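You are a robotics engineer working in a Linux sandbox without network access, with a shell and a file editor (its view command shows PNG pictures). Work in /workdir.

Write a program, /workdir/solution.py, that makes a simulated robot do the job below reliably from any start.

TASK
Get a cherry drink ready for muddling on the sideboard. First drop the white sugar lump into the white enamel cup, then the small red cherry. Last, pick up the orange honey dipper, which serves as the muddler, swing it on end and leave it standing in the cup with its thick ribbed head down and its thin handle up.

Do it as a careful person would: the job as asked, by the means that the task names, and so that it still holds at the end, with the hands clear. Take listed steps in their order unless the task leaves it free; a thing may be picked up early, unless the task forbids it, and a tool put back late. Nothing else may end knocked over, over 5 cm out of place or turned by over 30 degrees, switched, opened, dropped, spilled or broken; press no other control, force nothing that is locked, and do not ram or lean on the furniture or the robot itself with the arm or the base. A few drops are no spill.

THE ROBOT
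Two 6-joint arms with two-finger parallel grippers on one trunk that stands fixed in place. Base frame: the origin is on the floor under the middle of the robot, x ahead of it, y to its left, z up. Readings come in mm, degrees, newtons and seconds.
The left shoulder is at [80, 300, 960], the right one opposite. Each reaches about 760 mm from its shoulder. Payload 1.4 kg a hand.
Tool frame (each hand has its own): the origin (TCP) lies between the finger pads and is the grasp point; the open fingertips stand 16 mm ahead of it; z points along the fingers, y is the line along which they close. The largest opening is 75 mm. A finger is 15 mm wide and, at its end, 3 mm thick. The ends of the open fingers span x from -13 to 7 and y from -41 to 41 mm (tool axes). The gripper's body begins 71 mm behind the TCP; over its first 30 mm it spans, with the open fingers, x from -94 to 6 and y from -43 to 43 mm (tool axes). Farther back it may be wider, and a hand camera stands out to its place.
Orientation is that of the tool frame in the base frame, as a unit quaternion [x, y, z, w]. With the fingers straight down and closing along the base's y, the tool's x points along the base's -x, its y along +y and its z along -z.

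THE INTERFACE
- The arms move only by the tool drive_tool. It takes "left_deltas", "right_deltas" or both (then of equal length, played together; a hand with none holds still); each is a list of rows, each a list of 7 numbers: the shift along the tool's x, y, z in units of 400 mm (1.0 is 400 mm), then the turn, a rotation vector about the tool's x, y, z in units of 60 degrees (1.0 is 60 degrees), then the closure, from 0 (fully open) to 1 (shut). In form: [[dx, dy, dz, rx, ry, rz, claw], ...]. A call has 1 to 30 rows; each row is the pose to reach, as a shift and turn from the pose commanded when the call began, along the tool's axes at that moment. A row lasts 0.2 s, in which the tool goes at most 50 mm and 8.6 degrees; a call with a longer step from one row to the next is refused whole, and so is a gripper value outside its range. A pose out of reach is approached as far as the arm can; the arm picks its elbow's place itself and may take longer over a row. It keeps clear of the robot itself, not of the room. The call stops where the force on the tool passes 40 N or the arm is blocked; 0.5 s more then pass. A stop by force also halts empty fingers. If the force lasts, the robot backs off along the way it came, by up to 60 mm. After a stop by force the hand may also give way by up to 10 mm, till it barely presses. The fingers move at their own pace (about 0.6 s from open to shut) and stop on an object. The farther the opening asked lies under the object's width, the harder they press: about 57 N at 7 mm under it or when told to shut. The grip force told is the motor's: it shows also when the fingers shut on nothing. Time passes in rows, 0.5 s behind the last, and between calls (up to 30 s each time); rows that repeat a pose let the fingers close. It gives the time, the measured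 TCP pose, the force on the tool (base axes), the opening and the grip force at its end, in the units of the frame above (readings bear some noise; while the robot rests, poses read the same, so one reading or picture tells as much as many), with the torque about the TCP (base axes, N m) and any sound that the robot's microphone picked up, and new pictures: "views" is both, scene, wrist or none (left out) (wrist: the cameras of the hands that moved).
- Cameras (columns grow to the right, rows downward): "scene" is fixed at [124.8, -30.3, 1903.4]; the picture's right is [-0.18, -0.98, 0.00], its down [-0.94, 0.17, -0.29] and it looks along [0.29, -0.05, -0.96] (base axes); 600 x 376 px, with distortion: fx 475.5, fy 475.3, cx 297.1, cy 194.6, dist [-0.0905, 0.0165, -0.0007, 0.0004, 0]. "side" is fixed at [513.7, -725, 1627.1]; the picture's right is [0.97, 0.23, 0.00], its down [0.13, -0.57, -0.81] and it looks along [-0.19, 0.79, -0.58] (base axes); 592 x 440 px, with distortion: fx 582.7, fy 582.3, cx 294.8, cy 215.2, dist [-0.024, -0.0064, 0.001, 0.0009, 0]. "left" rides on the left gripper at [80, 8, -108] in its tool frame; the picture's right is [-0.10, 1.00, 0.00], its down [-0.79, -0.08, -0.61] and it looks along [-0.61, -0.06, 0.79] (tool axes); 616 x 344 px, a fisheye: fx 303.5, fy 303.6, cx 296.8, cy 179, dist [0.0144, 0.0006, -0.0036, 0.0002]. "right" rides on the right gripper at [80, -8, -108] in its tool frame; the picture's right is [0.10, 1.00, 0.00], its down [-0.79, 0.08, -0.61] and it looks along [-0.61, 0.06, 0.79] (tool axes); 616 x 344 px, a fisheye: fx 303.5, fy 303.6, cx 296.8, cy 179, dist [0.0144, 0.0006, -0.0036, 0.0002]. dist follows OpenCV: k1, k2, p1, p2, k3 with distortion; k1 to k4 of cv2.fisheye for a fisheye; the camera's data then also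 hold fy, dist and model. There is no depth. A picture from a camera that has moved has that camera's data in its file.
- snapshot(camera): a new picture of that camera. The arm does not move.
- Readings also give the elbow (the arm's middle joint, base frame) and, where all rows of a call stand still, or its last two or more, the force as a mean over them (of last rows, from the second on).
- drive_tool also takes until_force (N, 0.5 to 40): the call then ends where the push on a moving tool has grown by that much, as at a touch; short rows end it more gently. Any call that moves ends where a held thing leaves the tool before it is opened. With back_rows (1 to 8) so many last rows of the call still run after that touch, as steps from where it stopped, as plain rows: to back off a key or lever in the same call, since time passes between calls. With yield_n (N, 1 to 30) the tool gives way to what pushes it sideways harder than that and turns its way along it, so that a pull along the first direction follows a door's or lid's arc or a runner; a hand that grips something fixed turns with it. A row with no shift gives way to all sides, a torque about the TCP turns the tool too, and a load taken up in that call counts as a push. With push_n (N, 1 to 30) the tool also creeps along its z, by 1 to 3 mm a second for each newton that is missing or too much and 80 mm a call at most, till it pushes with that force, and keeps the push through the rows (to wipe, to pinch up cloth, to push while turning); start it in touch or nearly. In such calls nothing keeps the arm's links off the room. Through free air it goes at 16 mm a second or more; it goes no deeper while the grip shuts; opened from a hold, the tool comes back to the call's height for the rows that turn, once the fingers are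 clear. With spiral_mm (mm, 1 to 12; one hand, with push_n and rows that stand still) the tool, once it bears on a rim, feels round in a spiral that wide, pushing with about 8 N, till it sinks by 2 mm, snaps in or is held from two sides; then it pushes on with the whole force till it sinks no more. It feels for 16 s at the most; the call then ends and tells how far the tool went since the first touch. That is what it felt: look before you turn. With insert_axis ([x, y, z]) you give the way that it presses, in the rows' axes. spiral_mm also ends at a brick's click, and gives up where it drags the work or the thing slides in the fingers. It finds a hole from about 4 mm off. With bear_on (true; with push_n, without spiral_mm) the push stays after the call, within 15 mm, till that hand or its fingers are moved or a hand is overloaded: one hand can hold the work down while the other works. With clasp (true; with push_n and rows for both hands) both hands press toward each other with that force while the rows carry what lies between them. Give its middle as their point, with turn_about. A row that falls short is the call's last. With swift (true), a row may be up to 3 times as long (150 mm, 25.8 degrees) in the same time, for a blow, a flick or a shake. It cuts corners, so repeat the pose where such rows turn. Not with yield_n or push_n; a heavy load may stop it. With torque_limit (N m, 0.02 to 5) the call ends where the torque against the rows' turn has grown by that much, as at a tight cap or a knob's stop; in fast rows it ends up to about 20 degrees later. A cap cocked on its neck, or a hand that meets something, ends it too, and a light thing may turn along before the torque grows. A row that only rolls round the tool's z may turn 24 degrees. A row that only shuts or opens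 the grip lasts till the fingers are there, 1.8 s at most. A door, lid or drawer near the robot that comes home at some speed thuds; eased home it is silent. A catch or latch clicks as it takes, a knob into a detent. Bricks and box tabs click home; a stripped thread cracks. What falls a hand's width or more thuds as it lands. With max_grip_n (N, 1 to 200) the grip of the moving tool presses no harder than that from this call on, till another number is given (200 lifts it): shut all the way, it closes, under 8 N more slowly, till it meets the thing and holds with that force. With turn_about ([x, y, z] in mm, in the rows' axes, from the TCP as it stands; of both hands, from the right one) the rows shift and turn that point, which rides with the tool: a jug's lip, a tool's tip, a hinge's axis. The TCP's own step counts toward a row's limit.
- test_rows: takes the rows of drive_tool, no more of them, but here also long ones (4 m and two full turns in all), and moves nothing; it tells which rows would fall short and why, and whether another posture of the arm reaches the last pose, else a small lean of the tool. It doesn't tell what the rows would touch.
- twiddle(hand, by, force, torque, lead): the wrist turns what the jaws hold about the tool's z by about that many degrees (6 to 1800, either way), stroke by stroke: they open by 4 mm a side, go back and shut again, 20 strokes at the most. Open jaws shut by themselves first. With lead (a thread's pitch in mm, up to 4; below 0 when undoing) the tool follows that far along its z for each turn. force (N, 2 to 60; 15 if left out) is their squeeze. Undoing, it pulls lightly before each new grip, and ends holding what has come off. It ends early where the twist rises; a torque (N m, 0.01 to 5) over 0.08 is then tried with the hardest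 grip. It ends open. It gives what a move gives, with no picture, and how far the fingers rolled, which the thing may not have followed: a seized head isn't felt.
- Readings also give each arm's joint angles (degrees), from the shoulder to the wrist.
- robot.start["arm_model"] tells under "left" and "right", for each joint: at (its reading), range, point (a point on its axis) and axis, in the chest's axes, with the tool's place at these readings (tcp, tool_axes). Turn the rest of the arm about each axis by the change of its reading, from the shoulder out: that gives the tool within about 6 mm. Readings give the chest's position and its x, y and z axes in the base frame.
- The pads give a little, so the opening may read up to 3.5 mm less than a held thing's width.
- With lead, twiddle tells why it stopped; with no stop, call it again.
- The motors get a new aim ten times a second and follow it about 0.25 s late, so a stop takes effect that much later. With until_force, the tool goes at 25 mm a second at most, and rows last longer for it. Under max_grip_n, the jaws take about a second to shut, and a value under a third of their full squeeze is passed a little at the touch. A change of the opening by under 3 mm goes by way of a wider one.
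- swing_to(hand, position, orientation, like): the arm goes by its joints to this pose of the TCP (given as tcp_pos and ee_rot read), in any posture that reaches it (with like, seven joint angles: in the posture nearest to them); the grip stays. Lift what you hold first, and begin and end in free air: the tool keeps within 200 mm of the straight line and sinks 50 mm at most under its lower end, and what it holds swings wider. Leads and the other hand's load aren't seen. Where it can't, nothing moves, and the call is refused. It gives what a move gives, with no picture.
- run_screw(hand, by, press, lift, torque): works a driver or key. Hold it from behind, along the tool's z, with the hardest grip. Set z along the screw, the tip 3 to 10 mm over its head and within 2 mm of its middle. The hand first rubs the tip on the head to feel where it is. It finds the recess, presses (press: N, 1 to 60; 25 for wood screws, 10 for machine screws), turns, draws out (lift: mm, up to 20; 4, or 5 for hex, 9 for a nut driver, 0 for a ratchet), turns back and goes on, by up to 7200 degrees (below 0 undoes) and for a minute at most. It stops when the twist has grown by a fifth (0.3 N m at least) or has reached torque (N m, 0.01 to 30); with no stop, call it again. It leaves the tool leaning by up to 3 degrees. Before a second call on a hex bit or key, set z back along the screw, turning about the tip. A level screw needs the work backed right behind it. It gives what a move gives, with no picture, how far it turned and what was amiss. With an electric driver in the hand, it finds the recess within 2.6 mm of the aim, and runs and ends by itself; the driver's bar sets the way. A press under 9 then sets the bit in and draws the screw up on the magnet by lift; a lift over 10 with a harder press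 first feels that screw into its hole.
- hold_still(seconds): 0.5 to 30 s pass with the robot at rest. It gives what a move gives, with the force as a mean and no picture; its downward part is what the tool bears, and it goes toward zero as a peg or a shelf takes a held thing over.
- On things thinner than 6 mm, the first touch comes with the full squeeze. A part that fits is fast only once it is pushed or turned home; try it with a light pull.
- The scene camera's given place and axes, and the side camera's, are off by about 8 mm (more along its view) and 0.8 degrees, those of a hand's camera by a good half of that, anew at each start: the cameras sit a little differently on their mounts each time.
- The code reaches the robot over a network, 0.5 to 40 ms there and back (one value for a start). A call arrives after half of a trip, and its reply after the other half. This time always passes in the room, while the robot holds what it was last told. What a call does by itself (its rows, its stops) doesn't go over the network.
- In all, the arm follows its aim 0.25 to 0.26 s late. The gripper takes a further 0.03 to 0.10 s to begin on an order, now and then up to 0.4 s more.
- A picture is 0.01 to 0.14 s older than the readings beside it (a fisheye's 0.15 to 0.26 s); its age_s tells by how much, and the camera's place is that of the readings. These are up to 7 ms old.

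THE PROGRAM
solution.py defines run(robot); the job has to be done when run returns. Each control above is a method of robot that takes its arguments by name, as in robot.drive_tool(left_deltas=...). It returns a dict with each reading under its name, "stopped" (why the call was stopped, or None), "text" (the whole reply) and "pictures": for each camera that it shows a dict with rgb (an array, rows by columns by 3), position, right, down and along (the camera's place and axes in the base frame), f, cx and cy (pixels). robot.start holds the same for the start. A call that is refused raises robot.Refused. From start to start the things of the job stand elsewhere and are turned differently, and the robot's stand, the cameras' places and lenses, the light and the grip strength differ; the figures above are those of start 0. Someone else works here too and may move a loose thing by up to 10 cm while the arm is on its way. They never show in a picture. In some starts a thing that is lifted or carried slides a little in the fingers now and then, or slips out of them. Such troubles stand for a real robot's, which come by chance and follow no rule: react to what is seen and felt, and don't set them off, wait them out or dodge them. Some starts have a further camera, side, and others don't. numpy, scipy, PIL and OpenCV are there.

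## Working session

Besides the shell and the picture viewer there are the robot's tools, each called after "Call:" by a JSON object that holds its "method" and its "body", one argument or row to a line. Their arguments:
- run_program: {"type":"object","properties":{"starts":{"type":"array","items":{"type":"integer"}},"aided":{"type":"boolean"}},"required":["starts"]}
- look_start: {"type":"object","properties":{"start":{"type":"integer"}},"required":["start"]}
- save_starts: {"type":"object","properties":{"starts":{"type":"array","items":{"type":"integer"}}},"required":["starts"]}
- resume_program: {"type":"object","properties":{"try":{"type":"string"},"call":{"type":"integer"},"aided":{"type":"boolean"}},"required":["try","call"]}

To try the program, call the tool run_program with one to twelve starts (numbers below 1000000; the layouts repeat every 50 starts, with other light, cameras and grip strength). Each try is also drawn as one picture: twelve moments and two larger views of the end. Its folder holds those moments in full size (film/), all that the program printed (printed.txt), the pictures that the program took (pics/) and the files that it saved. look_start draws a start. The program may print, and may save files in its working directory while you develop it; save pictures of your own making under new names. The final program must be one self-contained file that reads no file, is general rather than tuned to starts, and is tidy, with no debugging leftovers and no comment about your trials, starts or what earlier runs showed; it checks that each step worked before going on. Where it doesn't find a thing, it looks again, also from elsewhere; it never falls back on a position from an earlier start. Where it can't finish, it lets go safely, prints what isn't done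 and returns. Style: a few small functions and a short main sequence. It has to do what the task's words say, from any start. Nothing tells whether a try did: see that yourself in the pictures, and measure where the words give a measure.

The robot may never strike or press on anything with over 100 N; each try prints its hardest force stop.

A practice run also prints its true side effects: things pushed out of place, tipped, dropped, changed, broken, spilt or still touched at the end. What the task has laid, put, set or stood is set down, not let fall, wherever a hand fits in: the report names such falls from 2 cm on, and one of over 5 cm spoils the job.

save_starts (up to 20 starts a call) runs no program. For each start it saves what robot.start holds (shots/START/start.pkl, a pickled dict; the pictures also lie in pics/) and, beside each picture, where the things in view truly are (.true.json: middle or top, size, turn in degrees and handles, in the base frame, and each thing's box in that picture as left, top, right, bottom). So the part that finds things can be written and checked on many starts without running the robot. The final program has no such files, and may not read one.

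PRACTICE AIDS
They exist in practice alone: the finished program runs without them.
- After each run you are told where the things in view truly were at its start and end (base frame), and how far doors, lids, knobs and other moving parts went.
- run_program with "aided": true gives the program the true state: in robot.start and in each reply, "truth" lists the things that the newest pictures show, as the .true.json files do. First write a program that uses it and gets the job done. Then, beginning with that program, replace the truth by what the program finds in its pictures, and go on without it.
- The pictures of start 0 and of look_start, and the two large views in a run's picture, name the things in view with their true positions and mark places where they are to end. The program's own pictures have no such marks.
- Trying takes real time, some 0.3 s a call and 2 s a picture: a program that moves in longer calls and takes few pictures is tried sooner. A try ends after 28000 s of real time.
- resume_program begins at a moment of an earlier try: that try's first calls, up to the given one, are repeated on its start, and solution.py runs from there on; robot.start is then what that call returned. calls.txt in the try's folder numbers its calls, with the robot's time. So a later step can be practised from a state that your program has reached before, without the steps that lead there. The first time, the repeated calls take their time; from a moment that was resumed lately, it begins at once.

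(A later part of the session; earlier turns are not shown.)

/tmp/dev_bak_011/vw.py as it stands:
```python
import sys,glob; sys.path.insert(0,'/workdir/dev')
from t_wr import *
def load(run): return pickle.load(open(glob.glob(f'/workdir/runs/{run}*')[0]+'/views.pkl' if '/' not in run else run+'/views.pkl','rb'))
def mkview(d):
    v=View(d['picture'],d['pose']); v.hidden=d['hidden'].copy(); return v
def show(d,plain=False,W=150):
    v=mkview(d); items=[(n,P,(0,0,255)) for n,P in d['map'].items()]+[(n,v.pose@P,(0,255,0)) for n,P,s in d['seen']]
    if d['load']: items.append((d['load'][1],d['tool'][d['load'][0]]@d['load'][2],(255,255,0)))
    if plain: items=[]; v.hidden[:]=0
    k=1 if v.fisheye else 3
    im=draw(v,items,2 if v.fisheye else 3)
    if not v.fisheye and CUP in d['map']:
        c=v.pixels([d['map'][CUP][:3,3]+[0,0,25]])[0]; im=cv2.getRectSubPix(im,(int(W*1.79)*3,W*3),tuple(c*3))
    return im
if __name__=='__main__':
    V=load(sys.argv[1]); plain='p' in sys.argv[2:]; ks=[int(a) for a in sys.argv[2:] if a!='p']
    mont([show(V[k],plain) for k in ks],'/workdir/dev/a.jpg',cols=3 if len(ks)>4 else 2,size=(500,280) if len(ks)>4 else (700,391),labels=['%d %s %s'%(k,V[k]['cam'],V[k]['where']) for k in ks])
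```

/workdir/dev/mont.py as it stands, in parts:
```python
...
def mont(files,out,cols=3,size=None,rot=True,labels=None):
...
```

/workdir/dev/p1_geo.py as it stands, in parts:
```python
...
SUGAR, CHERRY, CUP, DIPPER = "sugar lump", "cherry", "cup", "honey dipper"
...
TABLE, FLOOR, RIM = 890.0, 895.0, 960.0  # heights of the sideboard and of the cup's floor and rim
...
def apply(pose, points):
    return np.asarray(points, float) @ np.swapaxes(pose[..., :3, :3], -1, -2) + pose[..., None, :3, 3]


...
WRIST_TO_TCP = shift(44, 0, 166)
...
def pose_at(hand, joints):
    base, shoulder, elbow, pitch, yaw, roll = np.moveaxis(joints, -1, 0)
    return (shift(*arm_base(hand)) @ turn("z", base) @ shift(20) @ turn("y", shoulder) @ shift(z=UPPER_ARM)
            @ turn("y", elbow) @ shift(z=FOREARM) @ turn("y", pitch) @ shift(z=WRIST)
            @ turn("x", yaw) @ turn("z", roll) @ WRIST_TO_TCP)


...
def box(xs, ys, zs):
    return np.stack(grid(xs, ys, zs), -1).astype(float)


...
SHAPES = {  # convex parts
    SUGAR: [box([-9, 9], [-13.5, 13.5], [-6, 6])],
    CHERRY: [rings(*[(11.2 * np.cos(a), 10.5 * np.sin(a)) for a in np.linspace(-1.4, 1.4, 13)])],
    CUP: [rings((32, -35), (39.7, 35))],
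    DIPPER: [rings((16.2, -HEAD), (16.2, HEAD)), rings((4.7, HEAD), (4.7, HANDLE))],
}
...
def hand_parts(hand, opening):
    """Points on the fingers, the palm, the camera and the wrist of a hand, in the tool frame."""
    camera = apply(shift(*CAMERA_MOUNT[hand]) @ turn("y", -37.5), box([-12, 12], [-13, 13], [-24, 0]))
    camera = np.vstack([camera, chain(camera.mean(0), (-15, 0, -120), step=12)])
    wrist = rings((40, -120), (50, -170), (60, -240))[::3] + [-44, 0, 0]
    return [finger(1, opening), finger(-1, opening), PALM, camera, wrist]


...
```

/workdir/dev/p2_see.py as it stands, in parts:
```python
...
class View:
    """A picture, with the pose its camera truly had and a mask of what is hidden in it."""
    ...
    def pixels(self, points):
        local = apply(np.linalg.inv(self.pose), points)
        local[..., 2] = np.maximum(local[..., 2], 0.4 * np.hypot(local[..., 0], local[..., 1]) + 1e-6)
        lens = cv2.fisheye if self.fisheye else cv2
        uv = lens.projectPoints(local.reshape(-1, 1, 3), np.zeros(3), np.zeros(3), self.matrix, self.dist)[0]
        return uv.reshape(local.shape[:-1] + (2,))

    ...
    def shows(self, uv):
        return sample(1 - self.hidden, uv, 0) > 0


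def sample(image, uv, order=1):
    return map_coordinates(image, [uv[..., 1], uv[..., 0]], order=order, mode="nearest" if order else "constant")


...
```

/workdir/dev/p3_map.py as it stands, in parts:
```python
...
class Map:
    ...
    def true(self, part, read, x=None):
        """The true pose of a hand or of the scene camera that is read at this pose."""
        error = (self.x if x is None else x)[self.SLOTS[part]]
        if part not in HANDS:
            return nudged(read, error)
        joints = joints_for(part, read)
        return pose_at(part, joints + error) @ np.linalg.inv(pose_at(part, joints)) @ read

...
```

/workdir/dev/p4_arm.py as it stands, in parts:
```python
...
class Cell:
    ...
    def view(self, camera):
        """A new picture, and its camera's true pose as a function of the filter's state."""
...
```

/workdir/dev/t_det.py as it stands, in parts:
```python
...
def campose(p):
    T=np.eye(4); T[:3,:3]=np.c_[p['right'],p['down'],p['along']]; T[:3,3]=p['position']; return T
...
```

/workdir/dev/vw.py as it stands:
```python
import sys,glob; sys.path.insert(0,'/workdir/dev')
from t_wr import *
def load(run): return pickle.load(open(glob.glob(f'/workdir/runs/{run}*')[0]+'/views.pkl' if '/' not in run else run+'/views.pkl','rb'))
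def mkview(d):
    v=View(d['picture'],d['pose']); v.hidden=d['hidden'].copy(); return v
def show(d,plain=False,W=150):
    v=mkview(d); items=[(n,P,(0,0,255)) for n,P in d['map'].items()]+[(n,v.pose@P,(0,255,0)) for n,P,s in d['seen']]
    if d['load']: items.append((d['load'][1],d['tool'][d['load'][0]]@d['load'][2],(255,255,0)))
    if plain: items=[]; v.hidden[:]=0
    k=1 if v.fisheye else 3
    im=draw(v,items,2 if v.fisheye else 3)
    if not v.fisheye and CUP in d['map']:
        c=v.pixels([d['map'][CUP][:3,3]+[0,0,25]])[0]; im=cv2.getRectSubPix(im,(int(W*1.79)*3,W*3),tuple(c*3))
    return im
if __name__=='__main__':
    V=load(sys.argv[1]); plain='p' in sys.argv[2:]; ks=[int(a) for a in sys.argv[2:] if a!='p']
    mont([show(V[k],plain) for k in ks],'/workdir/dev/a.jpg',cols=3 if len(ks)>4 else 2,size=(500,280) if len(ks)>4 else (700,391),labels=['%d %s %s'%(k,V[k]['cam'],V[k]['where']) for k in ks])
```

View /workdir/dev/a.jpg

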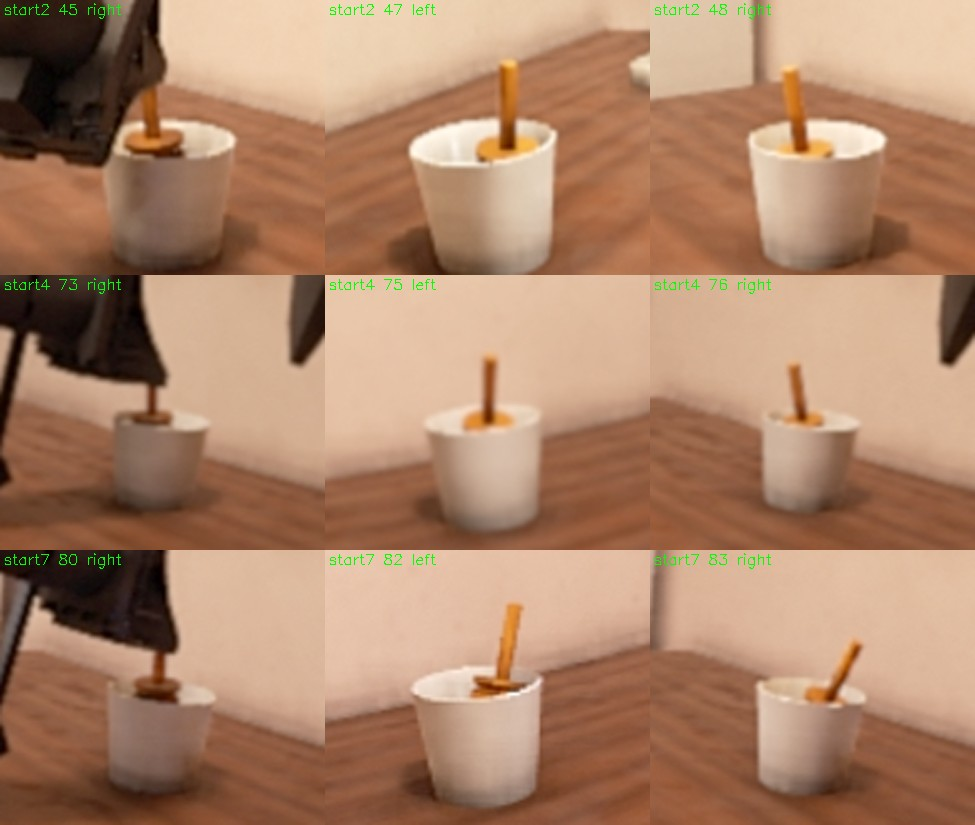

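```bash
cd /workdir && python3 - <<'E'
import sys; sys.path.insert(0,'/workdir/dev')
from vw import *
ims=[];lab=[]
for r in('011_start0','011_start2','011_start4','011_start7','011_start8'):
    V=load(r); ks=[k for k,d in enumerate(V) if d['load'] and d['load'][1]==CHERRY and d['cam']==d['load'][0]][-2:]+[k for k,d in enumerate(V) if 'is_in_cup' in d['where'] and d['cam']=='scene' and d['truth'][DIPPER]['centre'][2]<930][:2]
    for k in ks:
        d=V[k]; v=mkview(d); u=v.pixels(apply(d['map'][CUP],SHAPES[CUP][0])); s=int(np.ptp(u,axis=0).max()*1.1)
        im=cv2.getRectSubPix(np.ascontiguousarray(v.rgb.astype(np.uint8)[...,::-1]),(s,s),tuple((u.max(0)+u.min(0))/2))[::-1,::-1]
        ims.append(np.ascontiguousarray(im)); lab.append('%s %d %s'%(r[4:],k,d['cam']))
mont(ims,'/workdir/dev/a.jpg',cols=4,size=(220,220),labels=lab)
print(V[-1]['truth'][DIPPER])
E
```

```text
{'name': 'honey dipper', 'centre': [311.0, -27.0, 994.0], 'size': [100.0, 28.0, 33.0], 'yaw': 62.0, 'tilt': 1, 'foot_top_z': [976.0, 1012.0]}
```

View /workdir/dev/a.jpg

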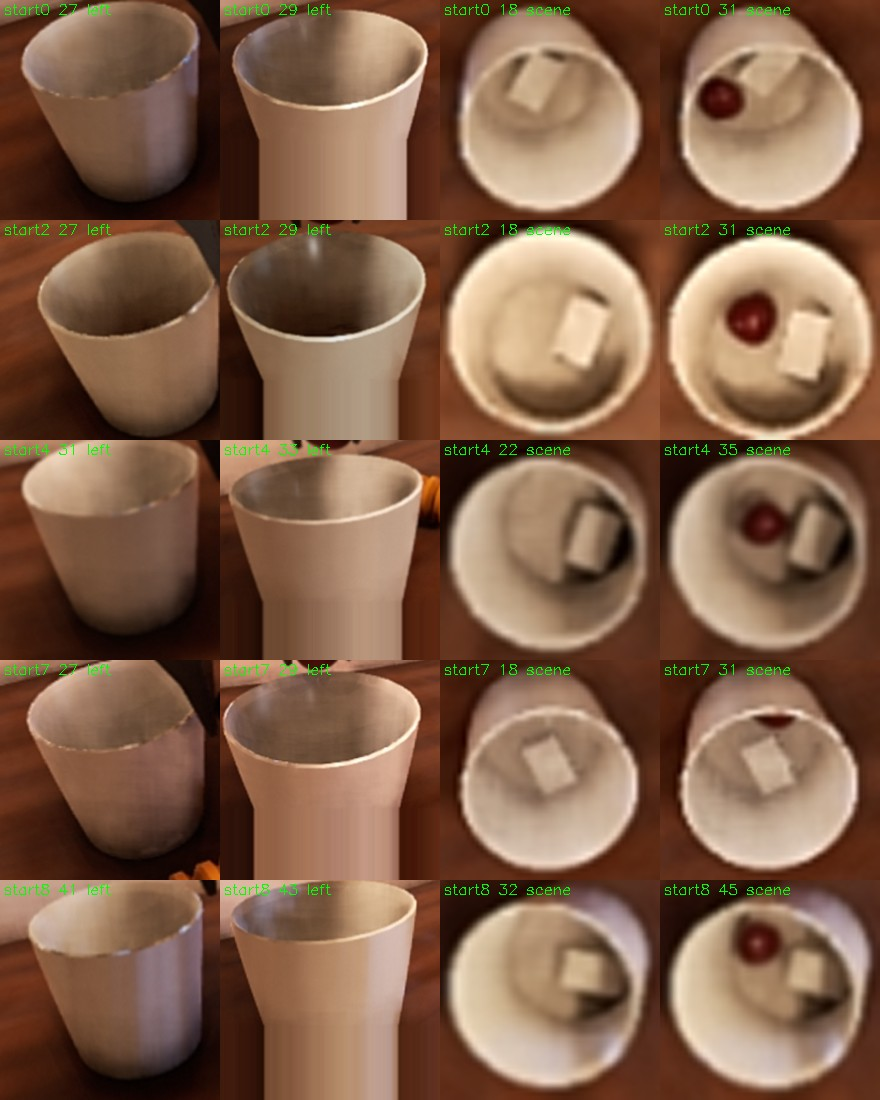

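```bash
cd /workdir && cat dev/t_plan.py; python3 - <<'E'
import sys; sys.path.insert(0,'/workdir/dev')
from vw import *
V=load('011_start0'); R=V[33]['tool']['right']; L=pose_at('left',np.array([-66,29,56,84,-24,106.]))
a=hand_parts('left',28); b=hand_parts('right',75)
print(np.round([[cKDTree(apply(L,p)).query(apply(R,q))[0].min() for q in b] for p in a]))
print(R[:3,3].round(), L[:3,3].round(), (L@np.linalg.inv(WRIST_TO_TCP))[:3,3].round())
xs=np.arange(600,950,4.); out=[]
for i in range(40):
    s=pickle.load(open(f'shots/{i}/start.pkl','rb')); p=s['pictures']['scene']; v=View(p,campose(p))
    d=[t for k in('scene','side') for t in json.load(open(f'shots/{i}/pics/000_{k}.true.json'))['things'] if t['name']=='boiled potato dish'][0]['centre']
    w=sample(np.uint8(v.wood),v.pixels(box(xs,range(-200,201,10),[TABLE])),0).reshape(len(xs),-1).mean(1)
    k=np.argmax(w<.3); out.append((int(xs[k]-d[0]+446),round(w[k+3:k+8].mean(),2),round(w[:k-3].min(),2)))
print([o[0] for o in out]); print(max(o[1] for o in out),min(o[2] for o in out))
E
```

```text
import sys; sys.path.insert(0,'/workdir/dev')
from t_wr import *
for f in('p3_map','p4_arm','p5_plan'): exec(open(f'/workdir/dev/{f}.py').read())
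class R_: pass
def mk(i):
    s=pickle.load(open(f'shots/{i}/start.pkl','rb')); r=R_(); r.start=s; c=Cell(r)
    th={t['name']:t for k in('scene','side') for t in json.load(open(f'shots/{i}/pics/000_{k}.true.json'))['things']}
    p=s['pictures']['scene']; v=View(p,campose(p))
    for n in NM:
        c.map.put(NM[n],true_pose(th[n]),1)
        sn=match(v,NM[n],true_pose(th[n]),14)
        for part in SHAPES[NM[n]]: v.hide(apply(sn.pose,part))
    for h in HANDS:
        for part in [apply(c.pose(h),q) for q in hand_parts(h,75)]+links(h,c.pose(h)): v.hide(part)
    c.front=min(c.map.pose(n)[0,3] for n in SHAPES); c.pale,c.bare=pale_and_bare(v); c.pale[:60,36:100]=0; c.missing=set()
    return c,v
def desc(g):
    P=g.pose; bank=np.degrees(np.arcsin(P[2,1])); tilt=np.degrees(np.arctan2(-P[2,0],-P[2,2]))
    return '%s%s c%.1f t%d b%d e%d'%(g.hand[0],'' if g.direct else '*%d'%g.site.along,g.cost,round(tilt),round(bank),joints_for(g.hand,P)[2])
def sim(c):
    out=[]
    for n in(SUGAR,CHERRY,DIPPER):
        for k in range(4):
            try:
                g=choose_grip(c,n); out.append(desc(g))
                if g.direct: break
                was=c.map.pose(n); c.load=Load(g.hand,n,np.linalg.inv(g.pose)@was,g)
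                P=choose_handier_place(c); c.map.put(n,P@c.load.pose,1); c.load=None; out.append('->(%d,%d)'%tuple(c.map.pose(n)[:2,3]))
            except Setback as e: out.append('FAIL '+str(e)); break
        else: out.append('FAIL loops')
        del c.map.resting[n]; out.append('|')
    return ' '.join(out)
if __name__=='__main__':
    ims=[]
    for i in range(40):
        c,v=mk(i); t=time.time(); cl=c.clutter()[c.clutter()[:,2]==905]; print(i,((abs(cl[:,1])<200)&(cl[:,0]<700)).sum(),((cl[:,1]<-230)&(cl[:,0]<700)).sum(),sim(c),'%.1fs'%(time.time()-t))
        im=v.rgb[...,::-1].astype(np.uint8).copy(); im[v.hidden>0]//=2
        for u in v.pixels(c.clutter()[c.clutter()[:,2]==905]): cv2.circle(im,tuple(u.round().astype(int).tolist()),1,(255,0,0),-1)
        ims.append(im)
    mont(ims[:20],'dev/a.jpg',cols=4,size=(375,235))
[[ 78. 129. 140. 203. 194.]
 [121. 182. 173. 241. 220.]
 [ 58. 121. 105. 173. 154.]
 [107. 158. 132. 215. 185.]
 [ 48. 134.  67. 151.  99.]]
[ 285. -221. 1067.] [ 340.  -69. 1011.] [ 228.  -78. 1140.]
[760, 756, 708, 750, 730, 752, 770, 750, 744, 748, 754, 746, 758, 692, 748, 752, 748, 758, 748, 732, 744, 744, 550, 700, 762, 748, 738, 766, 762, 740, 758, 774, 744, 766, 762, 746, 770, 762, 700, 750]
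1.0 0.32
```

```bash
cd /workdir && python3 - <<'E'
import sys; sys.path.insert(0,'/workdir/dev')
from vw import *
xs=np.arange(600,950,4.); out=[]
for i in range(40):
    s=pickle.load(open(f'shots/{i}/start.pkl','rb')); p=s['pictures']['scene']; v=View(p,campose(p))
    d=[t for k in('scene','side') for t in json.load(open(f'shots/{i}/pics/000_{k}.true.json'))['things'] if t['name']=='boiled potato dish'][0]['centre']
    w=np.median(np.log(sample(v.rgb[...,1],v.pixels(box(xs,range(-200,201,10),[TABLE])))+4).reshape(len(xs),-1),1)
    g=gaussian_filter1d(w,1.5,order=1); k=g.argmax(); g2=g.copy(); g2[max(k-6,0):k+7]=0; out.append((int(xs[k]-d[0]+446),round(g[k]/g2.max(),1)))
print([o[0] for o in out]); print([float(o[1]) for o in out])
# front edge as seen by calibrated wrist views
ims=[]
for r,k,off in(('011_start0',33,0),('011_start6',19,150),('011_start8',58,0),('011_start5',19,100)):
    d=load(r)[k]; v=mkview(d); im=np.ascontiguousarray(np.clip(255*(v.rgb/255)**.7,0,255).astype(np.uint8)[...,::-1])
    for x,c in((290,(255,0,0)),(310,(0,255,0)),(330,(0,0,255)),(750,(0,255,255))):
        for u in v.pixels(box([x+off],range(-400,400,20),[890])): cv2.circle(im,tuple(u.round().astype(int).tolist()),1,c,-1)
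    ims.append(np.ascontiguousarray(im[::-1,::-1]))
mont(ims,'/workdir/dev/a.jpg',cols=2,size=(700,391))
E
```

```text
[756, 744, 676, 742, 730, 752, 766, 742, 740, 748, 750, 742, 754, 692, 748, 752, 748, 758, 740, 732, 740, 740, 758, 700, 762, 744, 738, 758, 758, 732, 754, 770, 740, 762, 750, 746, 766, 758, 700, 746]
[15.5, 6.400000095367432, 1.399999976158142, 9.199999809265137, 13.399999618530273, 15.699999809265137, 6.0, 12.300000190734863, 7.099999904632568, 7.199999809265137, 13.600000381469727, 7.0, 14.0, 20.700000762939453, 7.800000190734863, 10.199999809265137, 5.300000190734863, 6.699999809265137, 5.099999904632568, 12.100000381469727, 7.599999904632568, 8.199999809265137, 8.600000381469727, 15.5, 5.699999809265137, 11.899999618530273, 12.100000381469727, 9.699999809265137, 9.899999618530273, 9.5, 4.5, 5.300000190734863, 20.600000381469727, 14.699999809265137, 5.099999904632568, 8.600000381469727, 8.899999618530273, 8.399999618530273, 16.700000762939453, 9.899999618530273]
```

View /workdir/dev/a.jpg

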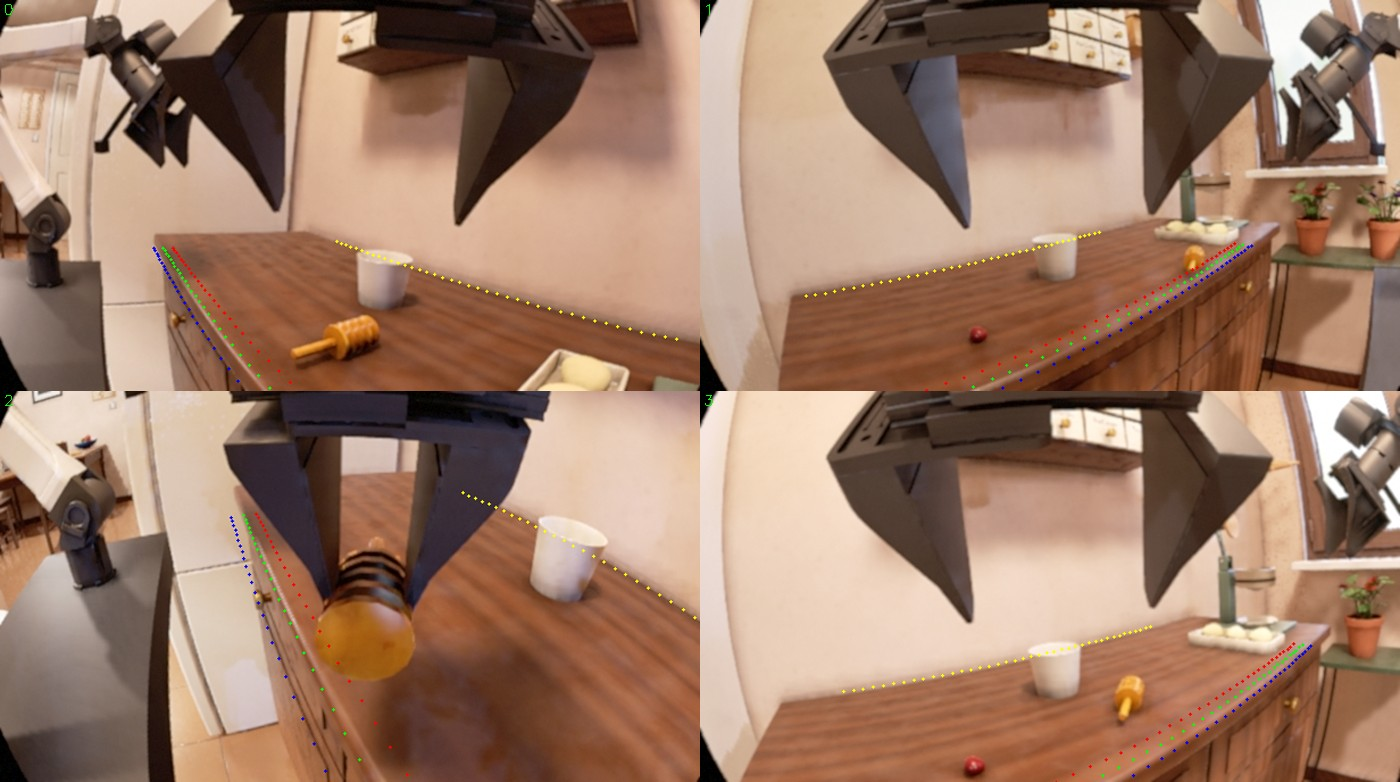

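```bash
cd /workdir && python3 - <<'E'
import sys; sys.path.insert(0,'/workdir/dev')
from vw import *
ims=[]
for i in (2,13,23,38,0,31):
    s=pickle.load(open(f'shots/{i}/start.pkl','rb')); p=s['pictures']['scene']; v=View(p,campose(p))
    d=[t for k in('scene','side') for t in json.load(open(f'shots/{i}/pics/000_{k}.true.json'))['things'] if t['name']=='boiled potato dish'][0]['centre']; off=d[0]-446
    im=np.ascontiguousarray(v.rgb.astype(np.uint8)[...,::-1])
    for x,c in((300,(0,255,0)),(750,(0,255,255))):
        for u in v.pixels(box([x+off],range(-400,400,40),[890])): cv2.circle(im,tuple(u.round().astype(int).tolist()),1,c,-1)
    ims.append(im); print(i,off,np.round(p['position']))
mont(ims,'/workdir/dev/a.jpg',cols=3,size=(500,313))
E
```

```text
2 0.0 [ 319.  -22. 1930.]
13 0.0 [ 458.  135. 1989.]
23 0.0 [ 479.   63. 1932.]
38 100.0 [ 575.  165. 1883.]
0 0.0 [ 125.  -30. 1903.]
31 50.0 [ 189.  -55. 2231.]
```

View /workdir/dev/a.jpg

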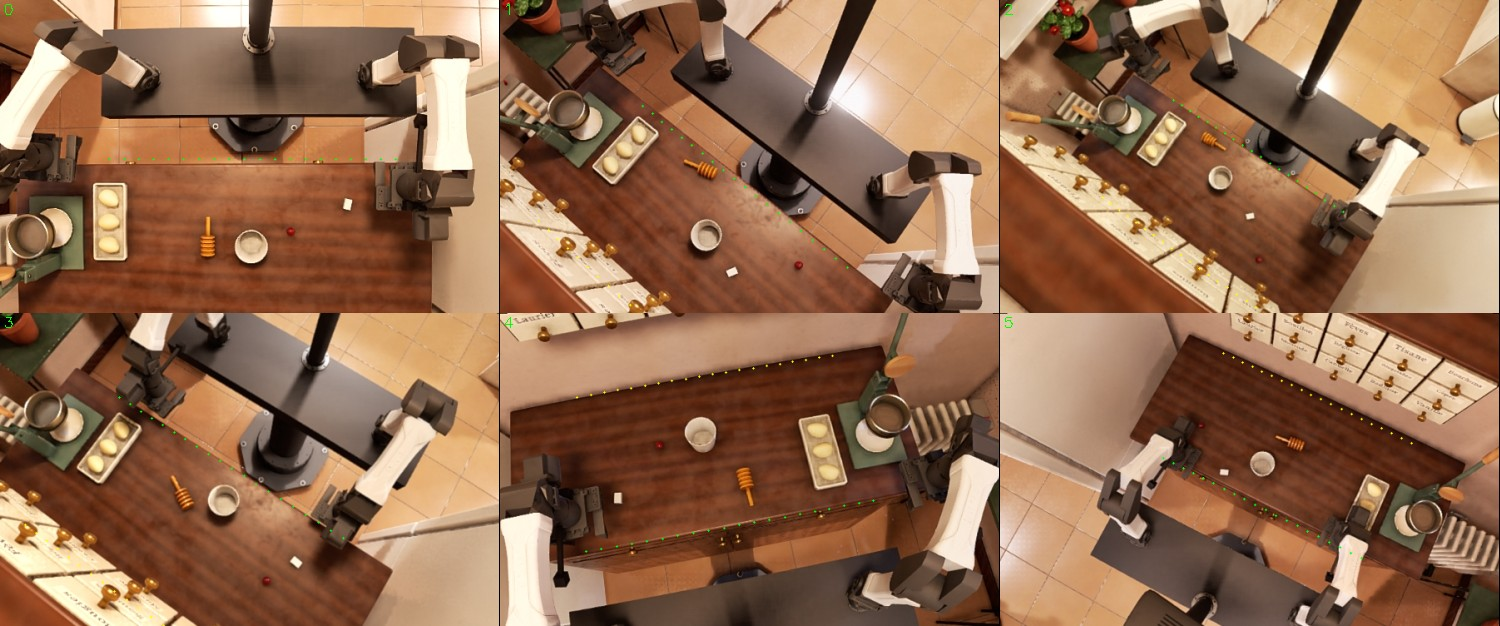

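```bash
cd /workdir && cat > /tmp/t.py <<'E'
import sys; sys.path.insert(0,'/workdir/dev')
from vw import *
def back_edge(view):
    uv = view.pixels(box(range(680, 960, 4), range(-300, 301, 20), [TABLE])).reshape(70, -1, 2)
    shade, shown = np.log(sample(view.rgb[..., 1], uv) + 4), view.shows(uv)
    steps = ((shade[4:] - shade[:-4]) * shown[4:] * shown[:-4]).mean(1)
    return 688 + 4 * steps.argmax(), steps.max()
for r,off in(('011_start0',0),('011_start1',100),('011_start2',0),('011_start4',50),('011_start5',100),('011_start6',150),('011_start7',50),('011_start8',0),('010_start3',None),('010_start11',None)):
    V=load(r); o=[]
    if off is None: off=[t for t in json.load(open(f'shots/{r[9:]}/pics/000_scene.true.json'))['things'] if t['name']=='boiled potato dish'][0]['centre'][0]-446
    for k,d in enumerate(V):
        if 'bring_in' in d['where']:
            x,s=back_edge(mkview(d)); o.append('%s%d(%.2f)'%(d['cam'][0],x-off-750,s))
    print(r,' '.join(o))
E
python3 /tmp/t.py
```

```text
011_start0 l-10(0.24) l6(0.45) l10(0.37)
011_start1 l-18(0.49) l-18(0.64) l-6(0.68) r42(0.68) r-2(0.62) r-10(0.45)
011_start2 l26(0.51) l10(0.53) l22(0.33) r-14(0.77) r-2(0.99) r-2(0.88)
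011_start4 l-80(0.19) l-16(0.70) l-24(0.48) r76(0.23) r20(0.38) r12(0.20)
011_start5 l2(0.10) l-18(0.26) l-10(0.28) r-22(0.34) r-14(0.48) r-18(0.15)
011_start6 r-48(0.33) r-8(0.51) r-4(0.24)
011_start7 l52(0.24) l8(0.79) l-4(0.81)
011_start8 l-54(0.31) l-10(0.51) l-10(0.31) r14(0.49) r14(0.61) r14(0.38)
010_start3 l-44(0.56) l-16(0.53) l-8(0.32) r0(0.52) r0(0.48) r-8(0.43)
010_start11 l32(0.23) l-12(0.48) l-8(0.39) r-12(0.57) r-16(0.73) r-32(0.50)
```

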